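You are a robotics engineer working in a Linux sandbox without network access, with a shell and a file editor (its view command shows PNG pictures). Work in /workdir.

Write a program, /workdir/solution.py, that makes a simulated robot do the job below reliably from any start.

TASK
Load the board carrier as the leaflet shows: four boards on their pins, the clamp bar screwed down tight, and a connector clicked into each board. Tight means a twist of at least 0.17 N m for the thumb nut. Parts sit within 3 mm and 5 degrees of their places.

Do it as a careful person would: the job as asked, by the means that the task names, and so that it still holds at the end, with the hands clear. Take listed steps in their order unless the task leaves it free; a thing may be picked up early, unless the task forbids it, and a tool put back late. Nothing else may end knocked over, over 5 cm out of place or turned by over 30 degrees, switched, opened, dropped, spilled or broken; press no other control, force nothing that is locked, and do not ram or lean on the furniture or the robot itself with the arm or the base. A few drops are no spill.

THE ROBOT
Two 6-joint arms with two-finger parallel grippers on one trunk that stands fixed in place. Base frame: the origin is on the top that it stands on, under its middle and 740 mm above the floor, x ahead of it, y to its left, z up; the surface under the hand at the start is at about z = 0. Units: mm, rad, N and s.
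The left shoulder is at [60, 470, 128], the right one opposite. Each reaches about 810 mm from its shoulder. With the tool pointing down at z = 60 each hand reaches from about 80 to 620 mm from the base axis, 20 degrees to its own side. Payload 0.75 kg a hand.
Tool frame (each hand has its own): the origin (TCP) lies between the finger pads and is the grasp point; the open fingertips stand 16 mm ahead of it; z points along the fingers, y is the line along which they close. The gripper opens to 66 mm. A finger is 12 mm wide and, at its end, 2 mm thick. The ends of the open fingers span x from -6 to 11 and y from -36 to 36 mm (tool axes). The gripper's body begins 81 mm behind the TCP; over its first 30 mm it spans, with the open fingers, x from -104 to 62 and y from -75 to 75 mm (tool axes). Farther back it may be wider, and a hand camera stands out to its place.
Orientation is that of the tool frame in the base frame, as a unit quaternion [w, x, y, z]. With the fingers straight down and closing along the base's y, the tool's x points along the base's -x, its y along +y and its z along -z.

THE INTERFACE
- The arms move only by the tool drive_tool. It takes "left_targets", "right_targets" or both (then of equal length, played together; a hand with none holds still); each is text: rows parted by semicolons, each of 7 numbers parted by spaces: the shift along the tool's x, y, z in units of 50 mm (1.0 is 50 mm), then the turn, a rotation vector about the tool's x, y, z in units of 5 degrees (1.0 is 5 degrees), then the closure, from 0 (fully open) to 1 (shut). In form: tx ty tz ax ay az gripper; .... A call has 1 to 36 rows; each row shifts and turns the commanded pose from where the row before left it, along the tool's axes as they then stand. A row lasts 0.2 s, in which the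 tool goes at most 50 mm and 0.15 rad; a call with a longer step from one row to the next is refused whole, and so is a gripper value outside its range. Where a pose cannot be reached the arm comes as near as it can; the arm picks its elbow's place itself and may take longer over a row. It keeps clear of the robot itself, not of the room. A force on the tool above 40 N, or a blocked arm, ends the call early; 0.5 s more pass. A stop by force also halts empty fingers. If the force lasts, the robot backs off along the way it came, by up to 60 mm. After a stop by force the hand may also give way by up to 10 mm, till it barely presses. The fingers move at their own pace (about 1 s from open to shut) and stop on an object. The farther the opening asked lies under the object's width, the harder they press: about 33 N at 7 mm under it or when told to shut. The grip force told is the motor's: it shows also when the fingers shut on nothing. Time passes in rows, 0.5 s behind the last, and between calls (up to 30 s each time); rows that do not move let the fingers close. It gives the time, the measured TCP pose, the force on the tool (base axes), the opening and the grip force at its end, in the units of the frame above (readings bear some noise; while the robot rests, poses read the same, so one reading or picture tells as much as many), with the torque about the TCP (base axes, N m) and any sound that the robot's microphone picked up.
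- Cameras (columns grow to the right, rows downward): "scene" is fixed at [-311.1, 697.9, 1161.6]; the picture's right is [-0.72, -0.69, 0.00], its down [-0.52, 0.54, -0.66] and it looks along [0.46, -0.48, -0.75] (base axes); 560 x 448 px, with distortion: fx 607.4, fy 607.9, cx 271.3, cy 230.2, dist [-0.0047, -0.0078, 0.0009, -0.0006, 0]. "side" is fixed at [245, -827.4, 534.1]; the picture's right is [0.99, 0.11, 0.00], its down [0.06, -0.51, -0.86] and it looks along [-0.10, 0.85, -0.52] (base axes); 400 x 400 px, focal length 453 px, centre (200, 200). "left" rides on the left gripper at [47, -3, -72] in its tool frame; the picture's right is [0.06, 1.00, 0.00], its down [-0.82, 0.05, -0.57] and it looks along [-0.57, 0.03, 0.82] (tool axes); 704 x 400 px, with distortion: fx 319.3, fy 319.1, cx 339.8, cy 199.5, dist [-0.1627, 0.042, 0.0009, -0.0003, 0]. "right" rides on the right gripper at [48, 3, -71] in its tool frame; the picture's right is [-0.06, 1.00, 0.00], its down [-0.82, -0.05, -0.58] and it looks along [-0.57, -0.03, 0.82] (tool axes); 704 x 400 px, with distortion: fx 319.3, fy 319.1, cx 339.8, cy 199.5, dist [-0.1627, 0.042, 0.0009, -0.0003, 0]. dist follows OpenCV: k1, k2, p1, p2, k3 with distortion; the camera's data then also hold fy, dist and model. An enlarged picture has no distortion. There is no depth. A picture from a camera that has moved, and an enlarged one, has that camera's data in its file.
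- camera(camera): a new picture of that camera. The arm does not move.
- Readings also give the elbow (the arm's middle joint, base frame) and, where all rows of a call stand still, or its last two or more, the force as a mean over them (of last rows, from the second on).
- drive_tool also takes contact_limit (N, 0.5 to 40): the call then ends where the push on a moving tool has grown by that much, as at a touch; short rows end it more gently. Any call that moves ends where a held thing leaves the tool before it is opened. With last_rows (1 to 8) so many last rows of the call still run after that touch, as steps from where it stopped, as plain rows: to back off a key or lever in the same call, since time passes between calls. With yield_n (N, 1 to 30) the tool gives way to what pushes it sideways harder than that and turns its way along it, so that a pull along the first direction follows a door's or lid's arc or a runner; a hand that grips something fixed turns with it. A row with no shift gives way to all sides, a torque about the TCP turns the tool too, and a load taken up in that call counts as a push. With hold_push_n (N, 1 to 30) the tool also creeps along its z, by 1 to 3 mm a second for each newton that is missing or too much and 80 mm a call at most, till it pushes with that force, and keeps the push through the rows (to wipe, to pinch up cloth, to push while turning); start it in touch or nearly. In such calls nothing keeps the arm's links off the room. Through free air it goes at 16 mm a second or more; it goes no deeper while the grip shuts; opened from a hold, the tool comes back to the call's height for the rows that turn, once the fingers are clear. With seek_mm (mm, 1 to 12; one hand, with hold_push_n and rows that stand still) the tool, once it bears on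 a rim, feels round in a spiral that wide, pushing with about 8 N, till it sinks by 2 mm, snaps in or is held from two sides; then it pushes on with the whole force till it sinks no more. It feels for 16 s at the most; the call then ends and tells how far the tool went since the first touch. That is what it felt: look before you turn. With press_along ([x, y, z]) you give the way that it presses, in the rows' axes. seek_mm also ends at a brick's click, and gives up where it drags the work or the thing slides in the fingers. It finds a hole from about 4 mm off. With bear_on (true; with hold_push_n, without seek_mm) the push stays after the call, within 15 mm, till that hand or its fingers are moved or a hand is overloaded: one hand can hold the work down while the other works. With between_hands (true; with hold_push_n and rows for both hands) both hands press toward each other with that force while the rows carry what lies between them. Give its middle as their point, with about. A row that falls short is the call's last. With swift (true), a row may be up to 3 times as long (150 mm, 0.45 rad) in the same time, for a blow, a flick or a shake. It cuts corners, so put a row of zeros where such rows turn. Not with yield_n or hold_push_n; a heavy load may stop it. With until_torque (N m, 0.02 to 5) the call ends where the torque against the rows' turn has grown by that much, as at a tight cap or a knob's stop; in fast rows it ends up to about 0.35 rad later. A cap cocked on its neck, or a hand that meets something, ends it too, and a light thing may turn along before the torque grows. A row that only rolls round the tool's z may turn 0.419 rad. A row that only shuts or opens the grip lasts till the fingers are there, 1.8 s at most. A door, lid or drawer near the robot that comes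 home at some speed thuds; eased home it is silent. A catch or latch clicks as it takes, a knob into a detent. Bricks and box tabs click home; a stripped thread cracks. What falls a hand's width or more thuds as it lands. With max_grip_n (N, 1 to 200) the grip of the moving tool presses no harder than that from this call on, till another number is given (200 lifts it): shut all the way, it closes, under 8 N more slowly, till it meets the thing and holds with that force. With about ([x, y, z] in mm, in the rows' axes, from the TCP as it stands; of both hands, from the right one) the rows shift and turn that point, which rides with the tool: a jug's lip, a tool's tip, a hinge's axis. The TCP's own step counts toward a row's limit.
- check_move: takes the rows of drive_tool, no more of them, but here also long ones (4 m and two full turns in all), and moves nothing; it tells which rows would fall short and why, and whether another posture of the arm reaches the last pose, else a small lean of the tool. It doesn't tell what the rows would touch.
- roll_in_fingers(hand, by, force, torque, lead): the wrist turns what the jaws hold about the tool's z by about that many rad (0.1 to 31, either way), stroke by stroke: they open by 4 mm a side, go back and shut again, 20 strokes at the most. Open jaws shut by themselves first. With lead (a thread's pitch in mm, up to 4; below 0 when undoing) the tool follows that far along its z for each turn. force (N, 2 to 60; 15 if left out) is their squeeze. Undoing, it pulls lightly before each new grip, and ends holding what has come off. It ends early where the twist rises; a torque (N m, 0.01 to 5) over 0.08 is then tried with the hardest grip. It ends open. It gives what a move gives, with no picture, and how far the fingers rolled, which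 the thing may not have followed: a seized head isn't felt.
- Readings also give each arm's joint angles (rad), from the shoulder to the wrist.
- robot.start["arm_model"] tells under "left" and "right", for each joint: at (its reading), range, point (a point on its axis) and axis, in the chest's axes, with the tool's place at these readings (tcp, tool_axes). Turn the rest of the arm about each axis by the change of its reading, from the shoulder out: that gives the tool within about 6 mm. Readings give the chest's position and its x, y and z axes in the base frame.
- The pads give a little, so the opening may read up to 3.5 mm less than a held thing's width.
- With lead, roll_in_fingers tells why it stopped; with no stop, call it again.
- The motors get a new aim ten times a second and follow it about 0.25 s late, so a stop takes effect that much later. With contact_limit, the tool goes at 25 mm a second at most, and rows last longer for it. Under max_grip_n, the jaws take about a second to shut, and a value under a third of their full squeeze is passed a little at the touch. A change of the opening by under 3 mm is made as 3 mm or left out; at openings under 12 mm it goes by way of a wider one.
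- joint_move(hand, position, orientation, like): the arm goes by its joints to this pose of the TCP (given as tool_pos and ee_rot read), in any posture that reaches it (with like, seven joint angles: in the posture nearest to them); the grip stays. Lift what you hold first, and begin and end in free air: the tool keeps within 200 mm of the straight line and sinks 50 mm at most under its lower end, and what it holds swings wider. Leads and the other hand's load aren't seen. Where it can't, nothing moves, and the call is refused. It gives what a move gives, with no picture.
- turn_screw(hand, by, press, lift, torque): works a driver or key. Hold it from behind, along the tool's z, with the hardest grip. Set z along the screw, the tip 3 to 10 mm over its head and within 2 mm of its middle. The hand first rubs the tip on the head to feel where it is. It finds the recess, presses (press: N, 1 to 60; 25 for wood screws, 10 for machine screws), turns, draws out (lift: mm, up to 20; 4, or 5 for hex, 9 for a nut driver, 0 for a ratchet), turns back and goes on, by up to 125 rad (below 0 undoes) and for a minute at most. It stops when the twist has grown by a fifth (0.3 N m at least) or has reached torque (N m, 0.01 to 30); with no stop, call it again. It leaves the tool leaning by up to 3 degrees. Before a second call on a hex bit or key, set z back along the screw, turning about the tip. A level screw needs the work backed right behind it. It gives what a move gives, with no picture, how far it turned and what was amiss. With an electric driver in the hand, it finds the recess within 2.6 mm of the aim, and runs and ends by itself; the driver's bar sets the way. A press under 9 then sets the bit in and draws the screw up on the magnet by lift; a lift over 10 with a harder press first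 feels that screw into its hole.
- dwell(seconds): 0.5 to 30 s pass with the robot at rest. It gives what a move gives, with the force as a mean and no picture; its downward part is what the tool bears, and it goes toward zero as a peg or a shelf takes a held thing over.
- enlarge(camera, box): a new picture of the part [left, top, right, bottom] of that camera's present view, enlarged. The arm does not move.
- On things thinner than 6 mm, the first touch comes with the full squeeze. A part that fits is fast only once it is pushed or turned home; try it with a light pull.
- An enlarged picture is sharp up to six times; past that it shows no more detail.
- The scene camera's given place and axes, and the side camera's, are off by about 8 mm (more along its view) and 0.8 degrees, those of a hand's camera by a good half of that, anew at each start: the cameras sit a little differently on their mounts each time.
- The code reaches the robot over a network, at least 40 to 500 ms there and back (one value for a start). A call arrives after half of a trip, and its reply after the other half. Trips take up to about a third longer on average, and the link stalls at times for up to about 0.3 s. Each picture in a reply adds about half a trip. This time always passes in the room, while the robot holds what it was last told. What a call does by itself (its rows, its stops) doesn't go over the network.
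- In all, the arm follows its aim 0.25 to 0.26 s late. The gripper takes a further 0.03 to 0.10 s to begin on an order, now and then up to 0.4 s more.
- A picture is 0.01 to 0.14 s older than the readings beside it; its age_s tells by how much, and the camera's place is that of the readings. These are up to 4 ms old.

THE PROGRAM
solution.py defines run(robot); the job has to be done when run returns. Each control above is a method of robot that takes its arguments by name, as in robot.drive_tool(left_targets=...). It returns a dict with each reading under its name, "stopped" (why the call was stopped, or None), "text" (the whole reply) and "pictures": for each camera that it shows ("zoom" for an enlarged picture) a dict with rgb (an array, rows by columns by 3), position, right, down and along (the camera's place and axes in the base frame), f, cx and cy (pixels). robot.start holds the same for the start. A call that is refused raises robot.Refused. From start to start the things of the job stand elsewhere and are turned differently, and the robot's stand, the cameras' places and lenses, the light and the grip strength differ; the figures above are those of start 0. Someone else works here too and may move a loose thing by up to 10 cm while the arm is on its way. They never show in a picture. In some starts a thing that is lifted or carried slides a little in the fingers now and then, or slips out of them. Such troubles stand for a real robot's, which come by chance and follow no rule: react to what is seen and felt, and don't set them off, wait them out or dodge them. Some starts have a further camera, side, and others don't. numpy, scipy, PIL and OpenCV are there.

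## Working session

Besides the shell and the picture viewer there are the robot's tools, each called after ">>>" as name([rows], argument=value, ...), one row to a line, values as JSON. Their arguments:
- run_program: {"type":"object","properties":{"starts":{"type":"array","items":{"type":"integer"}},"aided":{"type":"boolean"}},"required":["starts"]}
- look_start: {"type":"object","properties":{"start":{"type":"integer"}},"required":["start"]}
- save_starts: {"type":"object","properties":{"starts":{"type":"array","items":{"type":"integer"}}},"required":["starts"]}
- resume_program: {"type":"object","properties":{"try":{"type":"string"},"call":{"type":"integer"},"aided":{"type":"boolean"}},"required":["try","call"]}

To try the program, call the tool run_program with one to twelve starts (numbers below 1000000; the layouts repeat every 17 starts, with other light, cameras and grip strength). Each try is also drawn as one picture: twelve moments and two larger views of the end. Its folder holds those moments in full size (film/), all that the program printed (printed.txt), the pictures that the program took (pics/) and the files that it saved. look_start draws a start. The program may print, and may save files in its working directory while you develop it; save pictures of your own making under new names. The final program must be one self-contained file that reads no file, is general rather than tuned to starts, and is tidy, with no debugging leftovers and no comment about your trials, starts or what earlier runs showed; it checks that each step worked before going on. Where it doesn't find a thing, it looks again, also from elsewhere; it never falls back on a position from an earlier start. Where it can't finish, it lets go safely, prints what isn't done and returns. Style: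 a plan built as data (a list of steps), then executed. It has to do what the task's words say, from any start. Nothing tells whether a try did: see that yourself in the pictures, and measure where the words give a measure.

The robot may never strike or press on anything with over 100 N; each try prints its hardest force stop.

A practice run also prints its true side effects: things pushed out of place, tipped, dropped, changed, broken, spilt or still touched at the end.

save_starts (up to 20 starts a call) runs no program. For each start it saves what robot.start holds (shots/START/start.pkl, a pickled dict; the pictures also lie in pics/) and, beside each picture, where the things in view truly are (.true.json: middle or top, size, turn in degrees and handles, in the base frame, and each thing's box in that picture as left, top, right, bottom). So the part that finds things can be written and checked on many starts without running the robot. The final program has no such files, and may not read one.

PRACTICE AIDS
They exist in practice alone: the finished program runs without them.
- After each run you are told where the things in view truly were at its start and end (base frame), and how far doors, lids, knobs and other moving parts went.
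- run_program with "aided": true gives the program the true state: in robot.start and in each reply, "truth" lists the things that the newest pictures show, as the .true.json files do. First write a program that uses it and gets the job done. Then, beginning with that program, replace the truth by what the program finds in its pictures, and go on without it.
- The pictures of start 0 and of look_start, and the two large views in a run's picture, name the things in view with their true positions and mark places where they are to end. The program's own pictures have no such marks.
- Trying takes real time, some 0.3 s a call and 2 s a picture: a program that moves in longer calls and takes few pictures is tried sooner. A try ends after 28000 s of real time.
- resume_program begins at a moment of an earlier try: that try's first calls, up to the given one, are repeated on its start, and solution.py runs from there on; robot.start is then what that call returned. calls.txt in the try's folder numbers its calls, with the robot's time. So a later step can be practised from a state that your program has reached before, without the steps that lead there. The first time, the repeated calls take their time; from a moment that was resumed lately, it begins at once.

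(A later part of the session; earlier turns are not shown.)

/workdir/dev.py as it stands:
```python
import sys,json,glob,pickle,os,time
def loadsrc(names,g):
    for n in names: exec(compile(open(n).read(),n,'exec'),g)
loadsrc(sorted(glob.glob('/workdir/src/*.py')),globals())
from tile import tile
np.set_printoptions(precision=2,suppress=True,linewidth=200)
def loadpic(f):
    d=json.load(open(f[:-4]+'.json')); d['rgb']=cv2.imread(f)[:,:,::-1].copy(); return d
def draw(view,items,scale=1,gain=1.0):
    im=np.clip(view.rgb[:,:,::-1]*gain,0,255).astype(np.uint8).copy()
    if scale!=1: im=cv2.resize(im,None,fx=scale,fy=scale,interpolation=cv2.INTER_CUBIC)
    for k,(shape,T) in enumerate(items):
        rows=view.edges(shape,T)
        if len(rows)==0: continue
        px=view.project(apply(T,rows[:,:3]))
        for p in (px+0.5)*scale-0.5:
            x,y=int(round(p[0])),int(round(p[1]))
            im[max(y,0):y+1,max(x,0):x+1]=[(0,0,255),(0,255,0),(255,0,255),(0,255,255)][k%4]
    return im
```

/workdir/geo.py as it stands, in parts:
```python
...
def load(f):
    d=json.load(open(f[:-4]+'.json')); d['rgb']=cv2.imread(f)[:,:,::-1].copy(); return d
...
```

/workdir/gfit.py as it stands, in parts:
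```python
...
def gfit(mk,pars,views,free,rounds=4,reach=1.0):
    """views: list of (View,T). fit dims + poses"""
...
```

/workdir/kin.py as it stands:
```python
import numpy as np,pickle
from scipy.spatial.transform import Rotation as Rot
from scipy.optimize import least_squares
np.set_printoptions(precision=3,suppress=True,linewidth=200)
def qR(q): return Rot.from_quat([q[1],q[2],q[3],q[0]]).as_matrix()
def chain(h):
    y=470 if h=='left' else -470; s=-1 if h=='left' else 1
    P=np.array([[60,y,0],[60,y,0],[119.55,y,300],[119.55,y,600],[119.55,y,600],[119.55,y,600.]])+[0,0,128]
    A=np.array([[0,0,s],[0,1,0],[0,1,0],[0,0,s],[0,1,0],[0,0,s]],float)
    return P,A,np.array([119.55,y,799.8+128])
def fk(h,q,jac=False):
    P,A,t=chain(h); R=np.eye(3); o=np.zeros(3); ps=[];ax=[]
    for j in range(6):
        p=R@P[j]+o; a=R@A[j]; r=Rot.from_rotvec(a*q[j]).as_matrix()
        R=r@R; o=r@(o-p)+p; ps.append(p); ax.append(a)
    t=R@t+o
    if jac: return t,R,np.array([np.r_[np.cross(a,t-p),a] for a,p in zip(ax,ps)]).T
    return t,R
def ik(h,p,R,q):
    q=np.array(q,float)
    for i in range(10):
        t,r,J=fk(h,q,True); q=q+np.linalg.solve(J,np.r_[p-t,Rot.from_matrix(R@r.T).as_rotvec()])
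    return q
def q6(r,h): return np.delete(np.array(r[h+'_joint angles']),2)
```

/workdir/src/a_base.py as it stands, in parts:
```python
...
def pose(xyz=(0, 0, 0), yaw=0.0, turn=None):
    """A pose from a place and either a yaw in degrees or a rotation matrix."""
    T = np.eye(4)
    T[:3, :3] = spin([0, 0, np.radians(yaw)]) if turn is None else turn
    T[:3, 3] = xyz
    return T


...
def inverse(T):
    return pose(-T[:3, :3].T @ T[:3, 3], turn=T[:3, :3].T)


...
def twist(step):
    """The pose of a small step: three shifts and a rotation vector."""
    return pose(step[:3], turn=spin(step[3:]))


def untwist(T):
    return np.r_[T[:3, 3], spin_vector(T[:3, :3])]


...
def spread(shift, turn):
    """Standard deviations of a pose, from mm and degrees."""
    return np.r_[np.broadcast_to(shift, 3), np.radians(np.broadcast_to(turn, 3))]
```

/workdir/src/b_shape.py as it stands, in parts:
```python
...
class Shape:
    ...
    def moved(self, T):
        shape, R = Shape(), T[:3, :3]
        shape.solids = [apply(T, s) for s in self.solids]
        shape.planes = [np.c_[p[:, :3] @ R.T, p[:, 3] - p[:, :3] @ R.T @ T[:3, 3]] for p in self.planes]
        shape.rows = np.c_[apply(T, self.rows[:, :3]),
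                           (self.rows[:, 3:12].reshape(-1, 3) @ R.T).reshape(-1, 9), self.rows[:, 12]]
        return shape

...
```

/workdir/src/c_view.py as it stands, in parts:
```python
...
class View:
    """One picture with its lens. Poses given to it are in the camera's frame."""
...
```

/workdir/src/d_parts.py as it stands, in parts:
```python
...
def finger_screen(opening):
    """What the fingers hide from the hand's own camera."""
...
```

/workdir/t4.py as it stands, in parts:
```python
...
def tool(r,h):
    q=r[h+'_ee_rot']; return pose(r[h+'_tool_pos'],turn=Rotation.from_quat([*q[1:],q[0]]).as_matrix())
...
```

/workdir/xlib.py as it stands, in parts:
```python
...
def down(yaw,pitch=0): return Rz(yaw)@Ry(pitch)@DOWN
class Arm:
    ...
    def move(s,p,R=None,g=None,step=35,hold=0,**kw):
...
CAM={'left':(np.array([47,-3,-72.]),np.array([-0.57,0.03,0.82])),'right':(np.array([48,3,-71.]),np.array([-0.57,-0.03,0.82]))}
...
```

View /workdir/v/a.png

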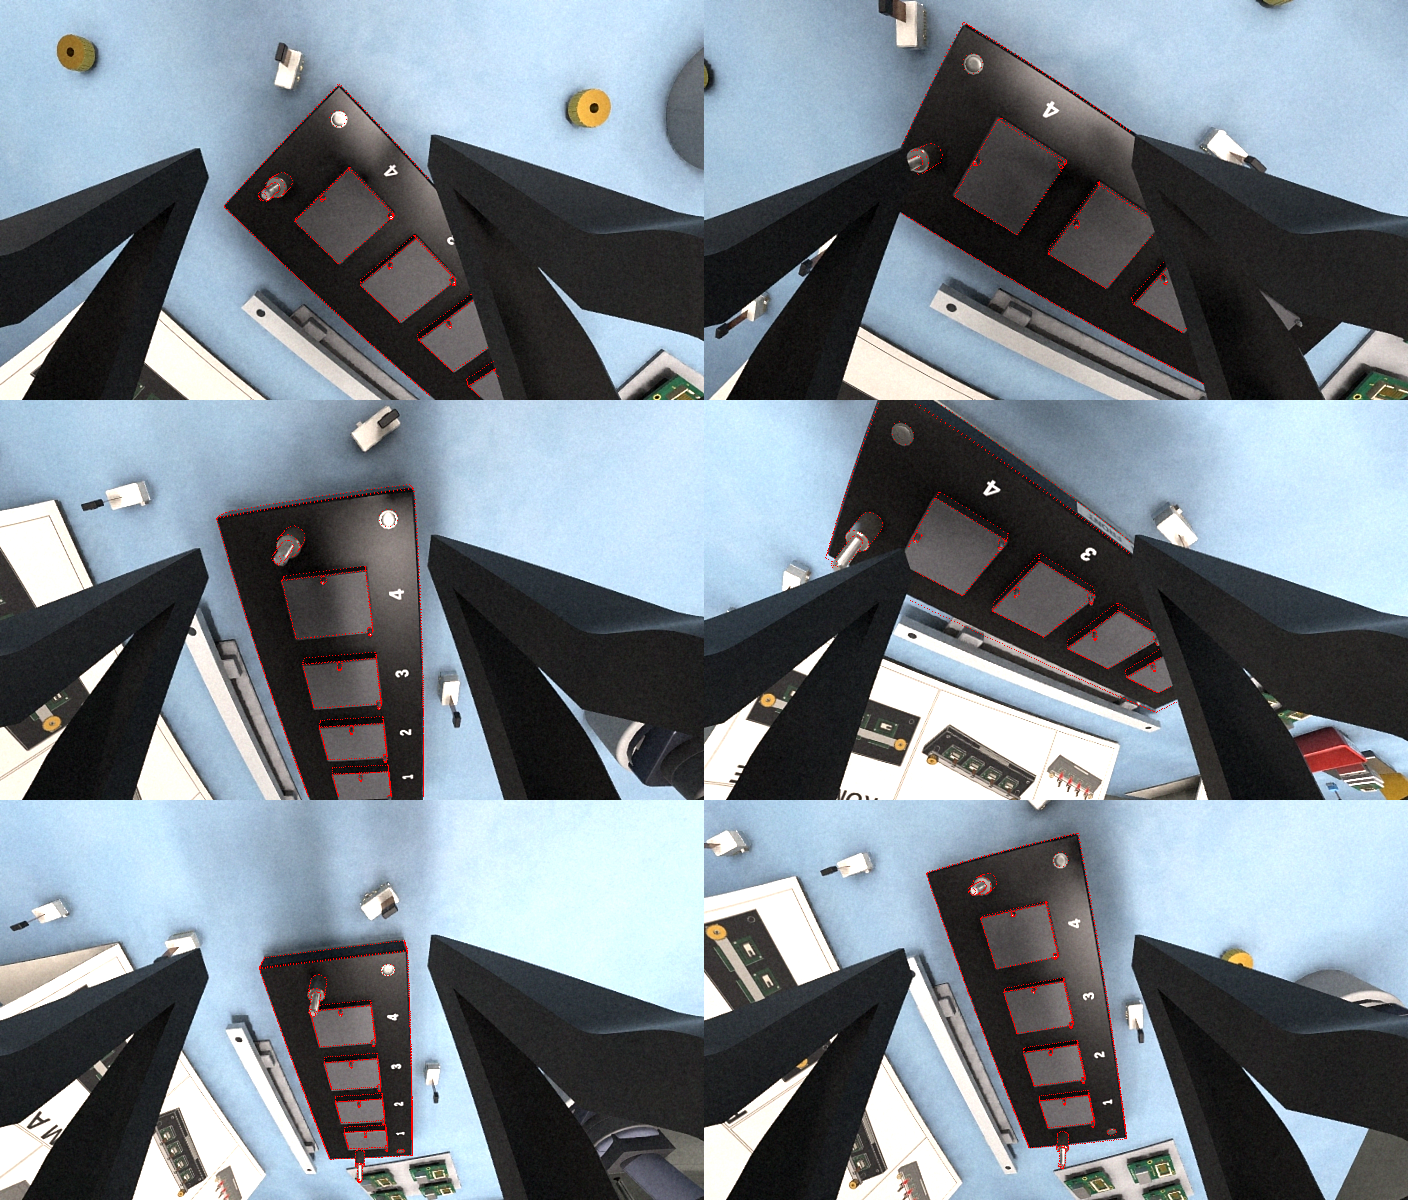

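```bash
cd /workdir; cat > t5.py <<'E'
from gfit import *
from t1 import carrier
import inspect
vs=[]
for run in ('005_start10','005_start14'):
    out,mount,W=pickle.load(open(f'fits_{run}.pkl','rb'))
    for e in [e for e in out if e['tag']=='cal'][::2]:
        vs.append((View(e['pic'],finger_screen(66).moved(mount[e['h']])),e['T']))
P0={k:v.default for k,v in inspect.signature(carrier).parameters.items()}; P0.update(y0=-24.7,y1=23.5,h=30.5,t=23.7,sy=12.4,by=-40.2,bx=135.8,t0=7,pb=0.5,bv=0.3)
P,Ts=gfit(carrier,P0,vs,'p a y0 y1 h t px py0 py1 ph sx sy sh sr bx by br tr t0'.split(),4)
E
time python3 t5.py | cut -c1-600
cat > t6.py <<'E'
from gfit import *
import kin
from t4 import tool
def K(h,q):
    t,R=kin.fk(h,q); return pose(t,turn=R)
for run in ('005_start10','005_start14'):
    out,mount,W=pickle.load(open(f'fits_{run}.pkl','rb'))
    for h in ('right','left'):
        es=[e for e in out if e['h']==h]
        X=np.mean([untwist(inverse(tool(e['r'],h))@e['told']) for e in es],0); print('told mount sd',np.std([untwist(inverse(tool(e['r'],h))@e['told']) for e in es],0)); X=twist(X)
        for e in es:
            Tt=e['told']@inverse(X); e['q']=kin.ik(h,Tt[:3,3],Tt[:3,:3],kin.q6(e['r'],h)); e['qc']=kin.ik(h,e['cp'],e['cR'],e['q'])
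            t,R,J=kin.fk(h,e['q'],True); e['J']=J
            # gravity lever of the hand
            e['g']=J.T@np.r_[0,0,-1,np.cross(-R[:,2]*110,[0,0,-1])]/300
        cal=[e for e in es if e['tag']=='cal']
        def model(x,e,use):
            dq=x[:6]+use[0]*x[12:18]*e['g']+use[1]*x[18:24]*np.tanh((e['qc']-e['q']-[0,-.007,.002,0,0,0])/0.004)+use[2]*x[27:33]*np.tanh(e['g']*10)
            return inverse(K(h,e['q']+dq)@inverse(mount[h])@twist(x[6:12]))@W@pose([x[24],x[25],0],x[26])
        for use in ((0,0,0),(1,0,0),(1,1,0),(1,1,1)):
            def err(x,e): return untwist(inverse(e['T'])@model(x,e,use))
            def res(x):
                r=[np.linalg.cholesky(np.linalg.inv(np.linalg.inv(e['info'])*4+np.diag(spread(.2,.05)**2))).T@err(x,e) for e in cal]
                return np.concatenate(r+[x/np.r_[np.full(6,.05),spread(2,.5),np.full(12,.02),.3,.3,.3,np.full(6,.02)]])
            s=least_squares(res,np.zeros(33),loss='soft_l1'); x=s.x
            def tcp(e): return untwist(inverse(W@inverse(e['T'])@mount[h])@W@inverse(model(x,e,use))@mount[h])*[1,1,1,57,57,57]
            E=np.array([tcp(e) for e in cal])
            print(run,h,use,'sd',E.std(0),'off',np.degrees(x[:6]).round(1),'mnt',(x[6:12]*[1,1,1,57,57,57]).round(1),'flex',np.degrees(x[12:18]).round(1),'bl',np.degrees(x[18:24]).round(2),np.degrees(x[27:33]).round(2))
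            if use==(1,0,0) and h=='right' and run=='005_start10':
                for e in es:
                    if e['tag']!='cal': print('   ',e['tag'],tcp(e),round(e['found'],2),((e['qc']-e['q'])*1000).round(0))
E
python3 t6.py
```

```text
{'p': (60.09, 0.0), 'a': (20.51, 0.0), 'y0': (-25.15, 0.0), 'y1': (23.95, 0.0), 'h': (31.51, 0.02), 't': (23.68, 0.02), 'px': (18.31, 0.01), 'py0': (-23.02, 0.01), 'py1': (-0.78, 0.01), 'ph': (37.36, 0.03), 'sx': (132.26, 0.01), 'sy': (12.39, 0.01), 'sh': (41.95, 0.02), 'sr': (6.01, 0.0), 'bx': (135.37, 0.01), 'by': (-39.76, 0.01), 'br': (5.12, 0.01), 'tr': (2.91, 0.01), 't0': (7.02, 0.03)} [np.float64(0.77), np.float64(0.72), np.float64(0.77), np.float64(0.61), np.float64(0.77), np.float64(0.72), np.float64(0.57), np.float64(0.7), np.float64(0.75), np.float64(0.69), np.float64(0.77), np.float
told mount sd [0.45 0.46 0.29 0.   0.   0.  ]
005_start10 right (0, 0, 0) sd [0.33 1.22 0.94 0.5  0.21 0.14] off [-0.4 -0.6  0.7  1.8 -1.4 -5.4] mnt [-0.7 -1.6  0.8  0.   0.1  0. ] flex [ 0. -0. -0. -0.  0.  0.] bl [-0.  0.  0.  0.  0.  0.] [0. 0. 0. 0. 0. 0.]
005_start10 right (1, 0, 0) sd [0.34 1.24 0.83 0.48 0.19 0.13] off [-0.4 -0.3  1.2  1.8 -1.2 -5.4] mnt [-0.7 -1.7  1.  -0.   0.1 -0. ] flex [ 0.  -0.1 -0.8 -0.3  1.2  0. ] bl [ 0. -0.  0. -0.  0.  0.] [0. 0. 0. 0. 0. 0.]
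    s0 [ 0.19  0.   -0.08 -0.08 -0.13 -0.06] 0.51 [-1.  9. -7.  3. -8.  2.]
    step0 [-0.37 -1.52 -0.28 -0.71  0.27 -0.09] 0.43 [-3.  4. -3.  3.  0. -6.]
    step0 [-0.87 -1.07 -0.29 -0.67  0.54 -0.1 ] 0.44 [-2.  5. -4.  3.  1. -4.]
    step0 [-0.56 -0.99 -0.54 -0.66  0.54 -0.02] 0.44 [ 5. -7.  6.  3. -5.  2.]
    step0 [ 0.25 -0.62  0.05 -0.33 -0.06 -0.23] 0.47 [  4. -19.   9.   4.  -4.   3.]
    step0 [ 0.23 -0.27  0.18 -0.06 -0.18 -0.03] 0.45 [  6. -21.   8.   4.  -3.   2.]
    step0 [ 0.23 -0.38  0.3  -0.12 -0.19 -0.05] 0.48 [  3. -18.   6.   4.  -3.   1.]
    step0 [-0.59 -0.45  0.25 -0.13  0.1  -0.2 ] 0.43 [-1. -5. -7.  4.  3. -4.]
    step0 [ 0.11 -0.48 -0.02 -0.29 -0.1  -0.16] 0.47 [-4.  4. -5.  4.  3. -6.]
    step1 [-0.09 -0.96 -0.6  -0.61  0.17 -0.27] 0.46 [ 5.  7. -9.  5.  2.  3.]
    step1 [ 0.07 -0.74 -0.7  -0.53  0.17 -0.19] 0.48 [ 6.  6. -6.  4.  1.  3.]
    step1 [ 0.23  0.02 -0.03  0.08 -0.18  0.02] 0.46 [ -2. -16.   9.   5.  -4.  -5.]
    step1 [ 0.34 -0.79 -0.04 -0.36 -0.16 -0.19] 0.47 [ -3. -21.   8.   5.  -4.  -5.]
    step1 [ 0.37  0.1   0.15  0.02 -0.11 -0.07] 0.5 [ -4. -19.   9.   4.  -5.  -6.]
    step1 [ 0.08  0.15 -0.2   0.07  0.01 -0.05] 0.48 [ -2. -19.  11.   5.  -6.  -5.]
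    step1 [ 0.06 -0.7  -0.04 -0.31  0.04 -0.23] 0.51 [ 5.  4. -5.  5.  2.  1.]
    step1 [-0.06 -0.97 -0.51 -0.66  0.1  -0.31] 0.46 [ 4.  7. -7.  5.  3.  2.]
    step2 [ 0.05 -0.5   0.06 -0.24  0.02 -0.16] 0.46 [ 3. -2. -7.  5.  3.  0.]
    step2 [ 0.14 -0.19 -0.09 -0.07 -0.01 -0.  ] 0.49 [ 2. -9. -7.  5.  4.  1.]
    step2 [ 0.12 -1.03 -0.37 -0.6   0.15 -0.24] 0.44 [ 2. -1.  3.  5. -3.  1.]
    step2 [-0.06 -0.78 -0.9  -0.54  0.15 -0.18] 0.47 [ 2.  6. 11.  5. -7.  1.]
    step2 [ 0.13 -0.73 -0.2  -0.37 -0.02 -0.27] 0.47 [ 2.  6.  8.  5. -5.  1.]
    step2 [ 0.35 -0.15 -0.09 -0.23 -0.13 -0.18] 0.47 [ 2.  4. 12.  5. -7.  0.]
    step2 [ 0.12 -0.28  0.21 -0.19 -0.16 -0.18] 0.49 [ 2. -5. -3.  5.  1.  1.]
    step2 [ 0.43 -0.24  0.25 -0.07 -0.1  -0.05] 0.47 [  1. -12.  -6.   5.   1.  -0.]
005_start10 right (1, 1, 0) sd [0.34 1.23 0.83 0.48 0.2  0.12] off [-0.4 -0.3  1.4  1.7 -1.2 -5.5] mnt [-0.7 -1.7  1.  -0.   0.1 -0. ] flex [-0.  -0.1 -1.  -0.3  1.4 -0. ] bl [ 0.02 -0.01 -0.   -0.02  0.02 -0.03] [0. 0. 0. 0. 0. 0.]
005_start10 right (1, 1, 1) sd [0.34 1.23 0.83 0.48 0.2  0.12] off [-0.4 -0.3  1.2  1.7 -1.2 -5.5] mnt [-0.7 -1.8  1.1  0.   0.1 -0. ] flex [ 0.  -0.1 -1.  -0.3  0.4  0. ] bl [ 0.02 -0.01 -0.   -0.02  0.02 -0.03] [ 0.   -0.05  0.18  0.01  0.13  0.  ]
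told mount sd [0.32 0.35 0.21 0.   0.   0.  ]
005_start10 left (0, 0, 0) sd [1.16 1.2  1.25 0.51 0.48 0.14] off [ 0.4  0.  -0.1 -1.5  0.1  0.5] mnt [-0.6 -1.5  0.4 -0.1  0.   0. ] flex [ 0. -0.  0.  0.  0. -0.] bl [ 0. -0.  0.  0.  0.  0.] [0. 0. 0. 0. 0. 0.]
005_start10 left (1, 0, 0) sd [1.15 1.21 1.13 0.51 0.44 0.14] off [ 0.5  0.5  0.3 -1.5  0.4  0.6] mnt [-0.8 -2.   1.2 -0.1  0.1  0.1] flex [-0.  -0.2 -0.9  0.3  2.   0. ] bl [ 0.  0. -0. -0. -0.  0.] [0. 0. 0. 0. 0. 0.]
005_start10 left (1, 1, 0) sd [1.14 1.2  1.13 0.51 0.44 0.14] off [ 0.5  0.4  0.3 -1.5  0.4  0.6] mnt [-0.7 -2.1  1.2 -0.1  0.   0. ] flex [ 0.  -0.1 -0.9  0.2  2.  -0. ] bl [-0.01  0.01  0.02 -0.02  0.01  0.01] [0. 0. 0. 0. 0. 0.]
005_start10 left (1, 1, 1) sd [1.13 1.2  1.11 0.51 0.43 0.14] off [ 0.5  0.3  0.3 -1.6  0.4  0.6] mnt [-0.7 -2.2  1.4 -0.1  0.   0. ] flex [ 0.  -0.1 -1.  -0.2  0.5 -0. ] bl [-0.01  0.    0.01 -0.02  0.01  0.01] [-0.    0.05  0.05  0.09  0.23  0.  ]
told mount sd [0.48 0.2  0.22 0.   0.   0.  ]
005_start14 right (0, 0, 0) sd [2.29 1.1  1.46 0.59 1.16 0.22] off [ 1.  -0.   0.1 -3.2 -0.  -0.1] mnt [-0.5 -0.9  1.4  0.1  0.1  0.1] flex [ 0.  0.  0.  0.  0. -0.] bl [0. 0. 0. 0. 0. 0.] [0. 0. 0. 0. 0. 0.]
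005_start14 right (1, 0, 0) sd [2.34 1.12 1.42 0.6  1.12 0.2 ] off [ 1.2  0.9 -0.4 -3.2  0.3 -0.1] mnt [-0.1 -1.5  2.5  0.1  0.   0. ] flex [ 0.  -0.5 -0.1  0.4  1.2 -0. ] bl [ 0. -0.  0.  0. -0.  0.] [0. 0. 0. 0. 0. 0.]
005_start14 right (1, 1, 0) sd [2.31 1.14 1.47 0.6  1.11 0.2 ] off [ 1.2  0.9 -0.4 -3.2  0.3 -0.1] mnt [ 0.1 -1.3  2.5  0.1  0.   0. ] flex [ 0.  -0.5 -0.2  0.3  1.1 -0. ] bl [ 0.03 -0.02 -0.01  0.06 -0.03  0.01] [0. 0. 0. 0. 0. 0.]
005_start14 right (1, 1, 1) sd [2.31 1.15 1.45 0.6  1.1  0.2 ] off [ 1.2  0.7 -0.3 -3.2  0.3 -0.1] mnt [ 0.1 -1.5  2.8  0.1  0.   0. ] flex [-0.  -0.4 -0.2 -0.2  0.   0. ] bl [ 0.03 -0.02 -0.01  0.06 -0.04  0.01] [ 0.    0.11 -0.05  0.11  0.16  0.  ]
told mount sd [0.34 0.29 0.19 0.   0.   0.  ]
005_start14 left (0, 0, 0) sd [2.25 1.2  2.12 0.53 1.26 0.19] off [-0.2  0.  -0.   0.9  0.   2.3] mnt [-1.4 -1.4  0.3 -0.1  0.2  0.2] flex [-0.  0. -0.  0.  0. -0.] bl [ 0.  0. -0.  0. -0.  0.] [0. 0. 0. 0. 0. 0.]
005_start14 left (1, 0, 0) sd [2.17 1.2  2.01 0.55 1.2  0.17] off [-0.3 -1.1  0.8  0.9  0.2  2.2] mnt [-1.2 -2.7  2.2 -0.   0.2  0.2] flex [ 0.   0.5 -0.7  2.5  2.4 -0. ] bl [-0. -0. -0.  0.  0.  0.] [0. 0. 0. 0. 0. 0.]
005_start14 left (1, 1, 0) sd [2.16 1.14 2.06 0.56 1.2  0.17] off [-0.3 -1.   0.5  0.9  0.3  2.2] mnt [-1.4 -2.9  2.2 -0.1  0.2  0.2] flex [ 0.   0.4 -0.5  2.4  1.8  0. ] bl [-0.02  0.01 -0.03 -0.01 -0.08  0.04] [0. 0. 0. 0. 0. 0.]
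005_start14 left (1, 1, 1) sd [2.15 1.15 2.03 0.56 1.19 0.16] off [-0.3 -0.9  0.5  0.9  0.3  2.2] mnt [-1.4 -3.   2.5 -0.   0.2  0.2] flex [ 0.   0.5 -0.6  0.8  0.2  0. ] bl [-0.02  0.   -0.04  0.01 -0.08  0.04] [ 0.   -0.14  0.09  0.24  0.24  0.  ]
real	0m12.194s
user	0m19.144s
sys	0m0.343s
```

```bash
cd /workdir; cat > t6.py <<'E'
from gfit import *
import kin
from t4 import tool
def K(h,q):
    t,R=kin.fk(h,q); return pose(t,turn=R)
for run in ('005_start14',):
    out,mount,W=pickle.load(open(f'fits_{run}.pkl','rb'))
    for h in ('right','left'):
        es=[e for e in out if e['h']==h and e['tag']=='cal']
        X=twist(np.mean([untwist(inverse(tool(e['r'],h))@e['told']) for e in es],0))
        rows=[]
        for e in es:
            Tt=e['told']@inverse(X); q=kin.ik(h,Tt[:3,3],Tt[:3,:3],kin.q6(e['r'],h))
            Tr=W@inverse(e['T'])@mount[h]; qt=kin.ik(h,Tr[:3,3],Tr[:3,:3],q)
            d=untwist(inverse(Tt)@Tr)*[1,1,1,57,57,57]
            rows.append((q[5],np.degrees(q).round(0),np.degrees(qt-q).round(1),d.round(1),round(e['found'],2)))
        for r in sorted(rows,key=lambda r:r[0]): print(*r[1:])
        print()
E
python3 t6.py
```

```text
[ 48.   3. 116.  14.  56. -67.] [ 0.9  1.2 -1.2 -2.6  0.9 -0.5] [ 1.4 -2.1  3.6 -0.2  2.4 -2.8] 0.52
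[ 48. -16. 120.   2.  73. -35.] [ 1.2  0.5 -0.  -3.1 -0.2  0.2] [ 1.8 -4.3  2.1  2.2  1.9 -1.9] 0.69
[ 59.   3. 107.  -3.  77. -23.] [ 1.6  0.5 -0.2 -3.6 -0.3  0.9] [-1.5 -3.3  1.4  3.4  1.4 -1.6] 0.63
[ 63.   2.  96.  -2.  87. -16.] [ 1.8  0.   0.7 -3.7 -1.   0.8] [-0.7 -2.3  3.2  3.8  0.6 -1.1] 0.76
[ 62.   3. 111.   2.  59. -12.] [ 1.   0.6 -0.3 -3.  -0.2 -0.3] [-1.2 -3.   2.5  2.3  0.6 -2.8] 0.55
[ 57.  -5. 109.  -0.  78. -10.] [ 1.4  0.3  0.2 -3.4 -0.6  0.3] [-1.1 -3.8  2.4  3.3  0.4 -1.8] 0.66
[ 62.  11.  97.  -3.  88. -10.] [ 1.5  0.2  0.1 -3.5 -0.5  0.9] [-1.8 -3.   1.1  3.8  0.3 -0.8] 0.66
[ 60.  -5. 112.   1.  69. -10.] [ 1.3  0.6 -0.2 -3.2 -0.3  0.1] [-1.6 -3.4  2.3  2.8  0.6 -2.3] 0.65
[ 63.  18.  76.  -1. 105.  -3.] [ 1.4 -0.   0.5 -3.3 -0.7  0.5] [-1.3 -1.9  2.   3.6 -0.1 -0. ] 0.78
[59. 14. 91.  5. 97. 12.] [ 2.2 -0.4  1.  -3.9 -1.5  1.4] [-1.  -0.5  4.   4.4 -1.7 -0.2] 0.67
[65.  7. 94.  1. 85. 18.] [ 1.2  0.3  0.1 -3.2 -0.5  0.1] [-2.9 -2.8  2.5  3.1 -1.2 -1.4] 0.63
[ 66. -15. 126.  -4.  59.  20.] [ 0.9  0.9 -0.5 -2.8 -0.1 -0.8] [-4.2 -2.6  2.   2.2 -0.5 -3.1] 0.53
[59. 18. 90.  8. 89. 24.] [ 2.3 -0.7  1.4 -4.3 -1.9  1.4] [ 0.  -0.7  4.8  4.  -2.9 -0.9] 0.62
[ 72.   1. 114.  -7.  58.  37.] [-0.7  1.1 -1.8  0.1  1.3 -3.2] [-6.6 -1.3 -0.3  0.5  0.6 -2.4] 0.51
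[ 63.   0. 110.   5.  74.  40.] [ 1.3  0.4 -0.  -3.1 -0.5  0.2] [-3.3 -1.6  2.4  2.4 -2.  -1.9] 0.55
[ 75.  -6. 117.  -9.  62.  46.] [-1.1  1.4 -2.2  0.2  1.5 -3.3] [-9.4 -1.  -1.2  0.6  0.6 -2. ] 0.51
[53. 10. 94. 18. 83. 67.] [ 2.1  0.2  0.  -3.9 -0.7  1.2] [-0.9 -0.2  5.5  1.7 -3.8 -1.3] 0.73
[ 78.  -6. 112.  -7.  72.  67.] [-1.3  1.7 -2.6 -0.4  1.7 -3. ] [-11.4   2.5  -2.3   1.1   0.   -1.7] 0.56
[67. 10. 92.  4. 78. 74.] [ 1.   0.4 -0.3 -2.9 -0.2 -0.2] [-3.3  1.   1.6  0.8 -2.8 -1.8] 0.59
[60. 13. 92. 18. 79. 76.] [ 1.1  0.4 -0.3 -2.9 -0.1 -0.3] [-3.  -0.1  3.5  1.  -2.7 -1.8] 0.59
[ 84.  -5. 116. -16.  65.  79.] [-1.4  1.2 -2.2  0.   1.  -3.7] [-10.8   4.2  -1.7   0.4  -0.1  -2.1] 0.57
[60.  8. 91. 12. 83. 85.] [ 1.3  0.4 -0.2 -3.1 -0.3  0.1] [-2.7  1.   3.2  0.4 -3.1 -1.5] 0.62

[ 61.  17.  91.  -1.  73. -53.] [-1.1  0.4 -0.3  2.   0.5  0.6] [ 1.4  0.5  1.3  1.6 -1.2 -2.3] 0.54
[ 62.  18.  91.   1.  69. -26.] [-0.2 -0.5  0.7  0.6 -0.3  2. ] [ 1.9 -1.3 -0.3  0.4 -0.3 -2.4] 0.51
[ 66.  25.  80.  -4.  85. -24.] [-0.3 -0.5  0.9  0.9 -0.4  2. ] [ 2.2 -1.5  0.5  0.8 -0.4 -2.4] 0.55
[ 63.  20.  78.  -3.  90. -20.] [-0.1 -0.9  1.4  0.5 -0.7  2.1] [ 3.  -2.2  0.4  0.4 -0.4 -2.2] 0.66
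[ 64.  18.  86.  -0.  76. -19.] [ 0.3 -0.7  1.3 -0.1 -1.1  2.7] [ 1.4 -2.8  0.9 -0.2 -0.5 -2.3] 0.59
[ 65.  14.  95.  -1.  73. -17.] [-0.1 -0.4  0.7  0.5 -0.4  2.2] [ 1.7 -1.4  0.5  0.5 -0.3 -2.5] 0.52
[ 65.   7.  98.   2.  68. -16.] [-0.1 -0.6  0.9  0.5 -0.7  2.1] [ 2.  -1.7  0.5  0.4 -0.4 -2.4] 0.59
[ 66.  19.  84.  -2.  85. -13.] [-0.  -0.3  0.6  0.5 -0.4  2.4] [ 0.9 -1.8  1.1  0.5 -0.2 -2.4] 0.51
[ 66.  38.  49.   3. 111.   9.] [ 0.5 -1.7  3.2 -0.2 -2.2  2.6] [ 3.3 -3.2  3.  -0.2 -0.7 -2.2] 0.66
[ 70.  -1. 115.  -3.  54.  10.] [-0.4 -0.3  0.5  1.  -0.2  1.9] [ 2.1  0.1  0.2  0.7  0.1 -2.8] 0.5
[68. 10. 92. -0. 79. 14.] [ 0.1 -0.4  1.   0.3 -0.9  2.4] [ 1.9 -1.4  2.2  0.4 -0.2 -2.3] 0.53
[ 72.   1. 116.  -9.  51.  32.] [0.1 0.1 0.1 0.2 0.1 2.9] [ 1.5 -0.7  0.7  0.   0.3 -2.9] 0.48
[72. 25. 78. -0. 78. 35.] [-0.1  0.1  0.   0.6  0.2  2.5] [ 1.5 -0.9  0.7  0.3  0.5 -2.6] 0.49
[ 62.  35.  54.  13. 110.  36.] [ 0.8 -2.   3.5 -0.8 -2.6  2.2] [ 4.8 -1.6  4.  -0.1 -1.3 -2. ] 0.78
[ 61.  30.  62.  18. 105.  47.] [ 0.8 -1.   1.8 -0.6 -1.5  2.6] [ 4.  -1.5  3.9 -0.1 -0.9 -2.2] 0.73
[68. 18. 77.  6. 89. 51.] [-0.2 -0.3  0.4  0.7 -0.2  1.9] [ 1.6  0.2  0.1  0.5  0.5 -2.1] 0.61
[ 80.  18.  90. -10.  66.  58.] [-0.2  0.1  0.   0.7  0.2  2.3] [ 1.7  0.2  0.9  0.1  0.7 -2.7] 0.43
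[75. 25. 68.  1. 89. 59.] [-0.1 -0.7  1.2  0.8 -0.7  1.8] [ 3.   1.2  0.3  0.6  0.6 -1.9] 0.56
[59. 27. 70. 22. 89. 76.] [ 0.6 -0.2  0.3 -0.3 -0.4  2.6] [ 3.3 -0.1  1.8  0.  -0.4 -2.1] 0.62
[ 85.  12.  94. -13.  71.  80.] [-2.2  1.4 -3.5  4.2  3.5 -0.7] [-4.5 -1.9 -4.1 -1.1  4.1 -3. ] 0.53
[75. 23. 77. -1. 80. 86.] [-2.   1.7 -3.3  3.8  3.4  0.1] [-3.8 -2.3 -3.4 -1.4  3.9 -2.6] 0.5
[75. 35. 54.  4. 90. 93.] [-1.9  0.8 -1.4  3.7  1.5  0.3] [-4.4 -0.6 -1.5 -0.9  3.6 -2.1] 0.54
```

```bash
cd /workdir; cat > solution.py <<'E'
import sys; sys.path.insert(0,'/workdir')
from xlib import *
import io,contextlib
def run(robot):
    L=Arm(robot,'left'); R=Arm(robot,'right'); log=[]; rng=np.random.default_rng(2)
    tr=robot.start['truth']
    def find(n,x,y): return min([t for t in tr if t['name']==n],key=lambda t:np.hypot(t['centre'][0]-x,t['centre'][1]-y))
    def shot(a,th,t,d,yaw,pitch,boxes):
        Rr=down(yaw,pitch); cc,al=CAM[a.h]; p=np.array(t)-Rr@(cc+al*d)
        a.move([a.cp[0],a.cp[1],max(a.cp[2],115)]); a.move([p[0],p[1],max(p[2],115)],Rr); a.move(p+[0,0,4],Rr,hold=3)
        e=dict(th=th,h=a.h,cp=a.cp.copy(),cR=a.cR.copy(),r={k:v for k,v in a.last.items() if k not in('text','truth','pictures')})
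        e['pics']=[robot.camera(camera=a.h)['pictures'][a.h]]+[robot.enlarge(camera=a.h,box=b)['pictures']['zoom'] for b in boxes]
        log.append(e)
    def z(k,dx=0,dy=0): return [340+dx-352/k,190+dy-200/k,340+dx+352/k,190+dy+200/k]
    with contextlib.redirect_stdout(io.StringIO()):
        L.move([280,380,200],down(0))
        car=find('board carrier',281,-25)
        W=[z(2.6,0,-110),z(2.6,0,10),z(2.6,0,130)]
        for t,d,yaw,pitch in [((281,-125,30),175,0,20),((281,-125,30),175,0,-10),((281,-100,30),190,45,0),((281,-100,30),190,90,10),((281,-110,30),180,90,-15),((281,-120,30),180,135,10),((281,-130,30),180,170,15),((281,-130,30),180,-35,5),((281,-60,30),200,70,30)]:
            shot(R,car,t,d,yaw,pitch,W)
        th=find('sensor connector',345,-236)
        for yaw,pitch in [(37,0),(37,-25),(80,10),(127,-10),(170,10),(-10,25),(-40,0)]:
            shot(R,th,(345,-236,15),150,yaw,pitch,[z(4.5)])
        th=find('thumb nut',149,-166)
        for yaw,pitch in [(70,-30),(70,0),(90,30)]:
            shot(R,th,(149,-166,7),140,yaw,pitch,[z(5)])
        th=find('clamp bar',414,-37)
        for t,yaw,pitch in [((403,-160,17),90,-20),((403,-160,17),50,10),((403,-160,17),110,25),((408,-100,17),20,-5)]:
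            shot(R,th,t,170,yaw,pitch,[z(3)])
        R.move([R.cp[0],R.cp[1],150]); R.move([300,-380,200],down(0))
        for t,d,yaw,pitch in [((281,80,30),175,0,10),((281,70,30),185,-60,-10),((281,70,30),185,-100,10),((281,80,30),180,-150,10)]:
            shot(L,car,t,d,yaw,pitch,W)
        th=find('sensor board',261,307)
        for yaw,pitch in [(17,0),(17,-20),(-30,10),(-73,0),(-73,-20),(-120,5),(-163,10),(60,15)]:
            shot(L,th,(261,307,15),150,yaw,pitch,[z(2.6)])
    pickle.dump(log,open('log.pkl','wb'))
E
```

```text
(no output)
```

>>> run_program(starts=[10], aided=true)

```text
start 10: the program ran to its end; ended at 167 s after 204 calls; force stops 4, the hardest at 55 N; side effects: none; picture: runs/007_start10/film.png
truly, at the start (base frame, mm): board carrier middle [281.0, -25.0, 31.0], turned -90.0 degrees; sensor board middle [261.0, 307.0, 17.0], turned -73.0 degrees; sensor board middle [280.0, 235.0, 17.0], turned -78.0 degrees; sensor board middle [342.0, 328.0, 17.0], turned -76.0 degrees; sensor board middle [361.0, 257.0, 17.0], turned -72.0 degrees; clamp bar middle [414.0, -37.0, 17.0], turned -85.0 degrees; sensor connector middle [99.0, -246.0, 19.0], turned -57.0 degrees; sensor connector middle [213.0, -271.0, 19.0], turned -85.0 degrees; sensor connector middle [452.0, -277.0, 19.0], turned 127.0 degrees; sensor connector middle [345.0, -236.0, 19.0], turned -53.0 degrees; thumb nut middle [173.0, -99.0, 7.0], turned -60.0 degrees; thumb nut middle [149.0, -166.0, 7.0], turned 158.0 degrees; bar rest middle [414.0, -37.0, 6.0], turned -85.0 degrees; carrier leaflet middle [571.0, 8.0, 133.0], turned -88.0 degrees; board rest middle [311.0, 282.0, 6.0], turned -75.0 degrees
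truly, at the end (base frame, mm): board carrier middle [281.0, -23.0, 31.0], turned -90.0 degrees; sensor board middle [261.0, 307.0, 17.0], turned -73.0 degrees; sensor board middle [280.0, 235.0, 17.0], turned -78.0 degrees; sensor board middle [342.0, 328.0, 17.0], turned -76.0 degrees; sensor board middle [361.0, 257.0, 17.0], turned -72.0 degrees; clamp bar middle [414.0, -37.0, 17.0], turned -85.0 degrees; sensor connector middle [99.0, -246.0, 19.0], turned -57.0 degrees; sensor connector middle [213.0, -271.0, 19.0], turned -85.0 degrees; sensor connector middle [452.0, -277.0, 19.0], turned 127.0 degrees; sensor connector middle [345.0, -236.0, 19.0], turned -53.0 degrees; thumb nut middle [173.0, -99.0, 7.0], turned -60.0 degrees; thumb nut middle [94.0, -205.0, 7.0], turned 85.0 degrees; board rest middle [311.0, 282.0, 6.0], turned -75.0 degrees; red scrap tray middle [315.0, 460.0, 15.0], turned -90.0 degrees; bar rest middle [414.0, -37.0, 6.0], turned -85.0 degrees; carrier leaflet middle [571.0, 8.0, 133.0], turned -88.0 degrees
```

View /workdir/runs/007_start10/film.png

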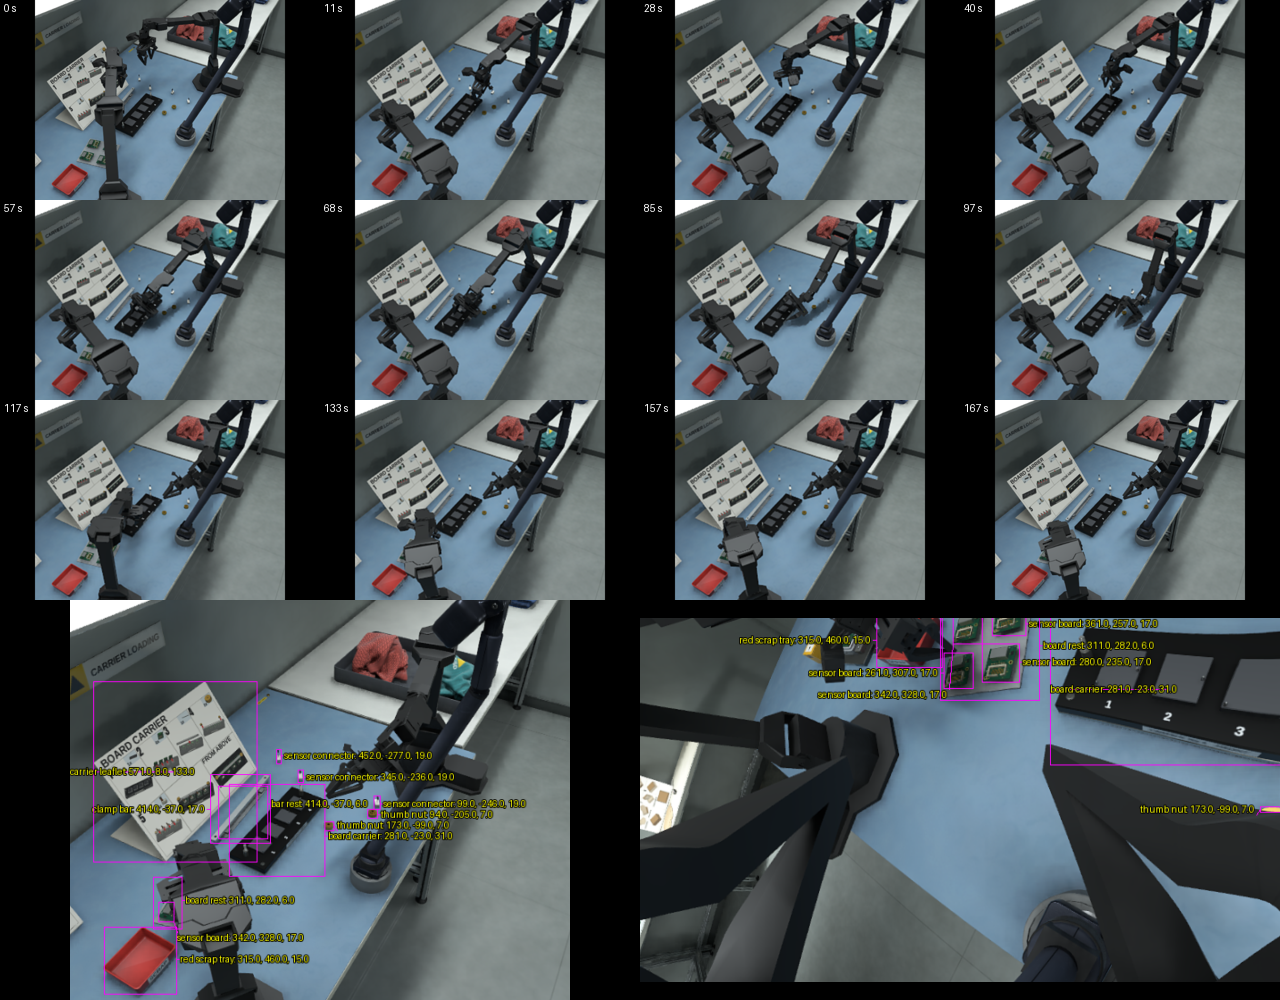

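```bash
cd /workdir; grep -v -E "drive_tool$|enlarge$|camera$" runs/007_start10/calls.txt | head; sed -n 1,12p runs/007_start10/calls.txt; python3 - <<'E'
import pickle,numpy as np
for i,e in enumerate(pickle.load(open('runs/007_start10/log.pkl','rb'))):
    r=e['r'];h=e['h']; print(i,e['th']['name'],r['t'],r['stopped'],(np.array(r[h+'_tool_pos'])-e['cp']).round(0))
E
```

```text
1 2.6 s drive_tool
2 3.4 s drive_tool
3 5.0 s drive_tool
4 6.4 s drive_tool
5 6.5 s camera
6 6.7 s enlarge
7 6.8 s enlarge
8 7.0 s enlarge
9 7.8 s drive_tool
10 9.4 s drive_tool
11 10.9 s drive_tool
12 11.0 s camera
0 board carrier 6.4 None [ 1. -2. -0.]
1 board carrier 10.9 None [ 2. -0.  5.]
2 board carrier 15.5 None [-1. -1. -1.]
3 board carrier 20.2 None [-1. -0. -1.]
4 board carrier 24.6 None [1. 1. 5.]
5 board carrier 29.6 None [ 1. -3. -2.]
6 board carrier 34.1 None [ 1. -2. -7.]
7 board carrier 39.6 None [ 40. -22.  -1.]
8 board carrier 43.3 None [  6. -54. -32.]
9 sensor connector 47.8 stopped in row 3 (right hand): the force on the tool passed its limit at 55 N (the readings are from after the stop); the commanded pose is now the measured one [-26. 275. -13.]
10 sensor connector 51.6 None [ -1. 302.   2.]
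11 sensor connector 56.6 None [-79. 290. -26.]
12 sensor connector 60.5 None [-118.  313.  -34.]
13 sensor connector 64.4 None [-119.  266.  -37.]
14 sensor connector 67.9 None [-81. 245. -40.]
15 sensor connector 72.3 None [-52. 246. -17.]
16 thumb nut 75.2 None [139. 261.  23.]
17 thumb nut 79.8 None [119. 224.  12.]
18 thumb nut 84.5 None [ 90. 176.  -3.]
19 clamp bar 88.7 None [-227.  290.  -29.]
20 clamp bar 93.3 stopped in row 3 (right hand): the force on the tool passed its limit at 40 N (the readings are from after the stop); the commanded pose is now the measured one [-215.  196.  -34.]
21 clamp bar 98.1 None [-268.  173.  -56.]
22 clamp bar 103.3 stopped in row 2 (right hand): the force on the tool passed its limit at 40 N (the readings are from after the stop); the commanded pose is now the measured one [-166.   67.  -43.]
23 board carrier 111.7 None [0. 4. 1.]
24 board carrier 116.7 None [ 1. -1.  3.]
25 board carrier 121.4 None [-0.  3. -2.]
26 board carrier 126.3 None [-0. -0. -1.]
27 sensor board 134.2 None [ 0. -1.  2.]
28 sensor board 138.3 None [ 1. -0.  3.]
29 sensor board 143.3 None [ 1. -1.  2.]
30 sensor board 148.1 None [ 1. -2.  2.]
31 sensor board 152.2 None [ 2. -2.  2.]
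32 sensor board 157.3 None [ 1. -1.  1.]
33 sensor board 162.1 None [-0. -1.  3.]
34 sensor board 167.1 None [21. 20.  2.]
```

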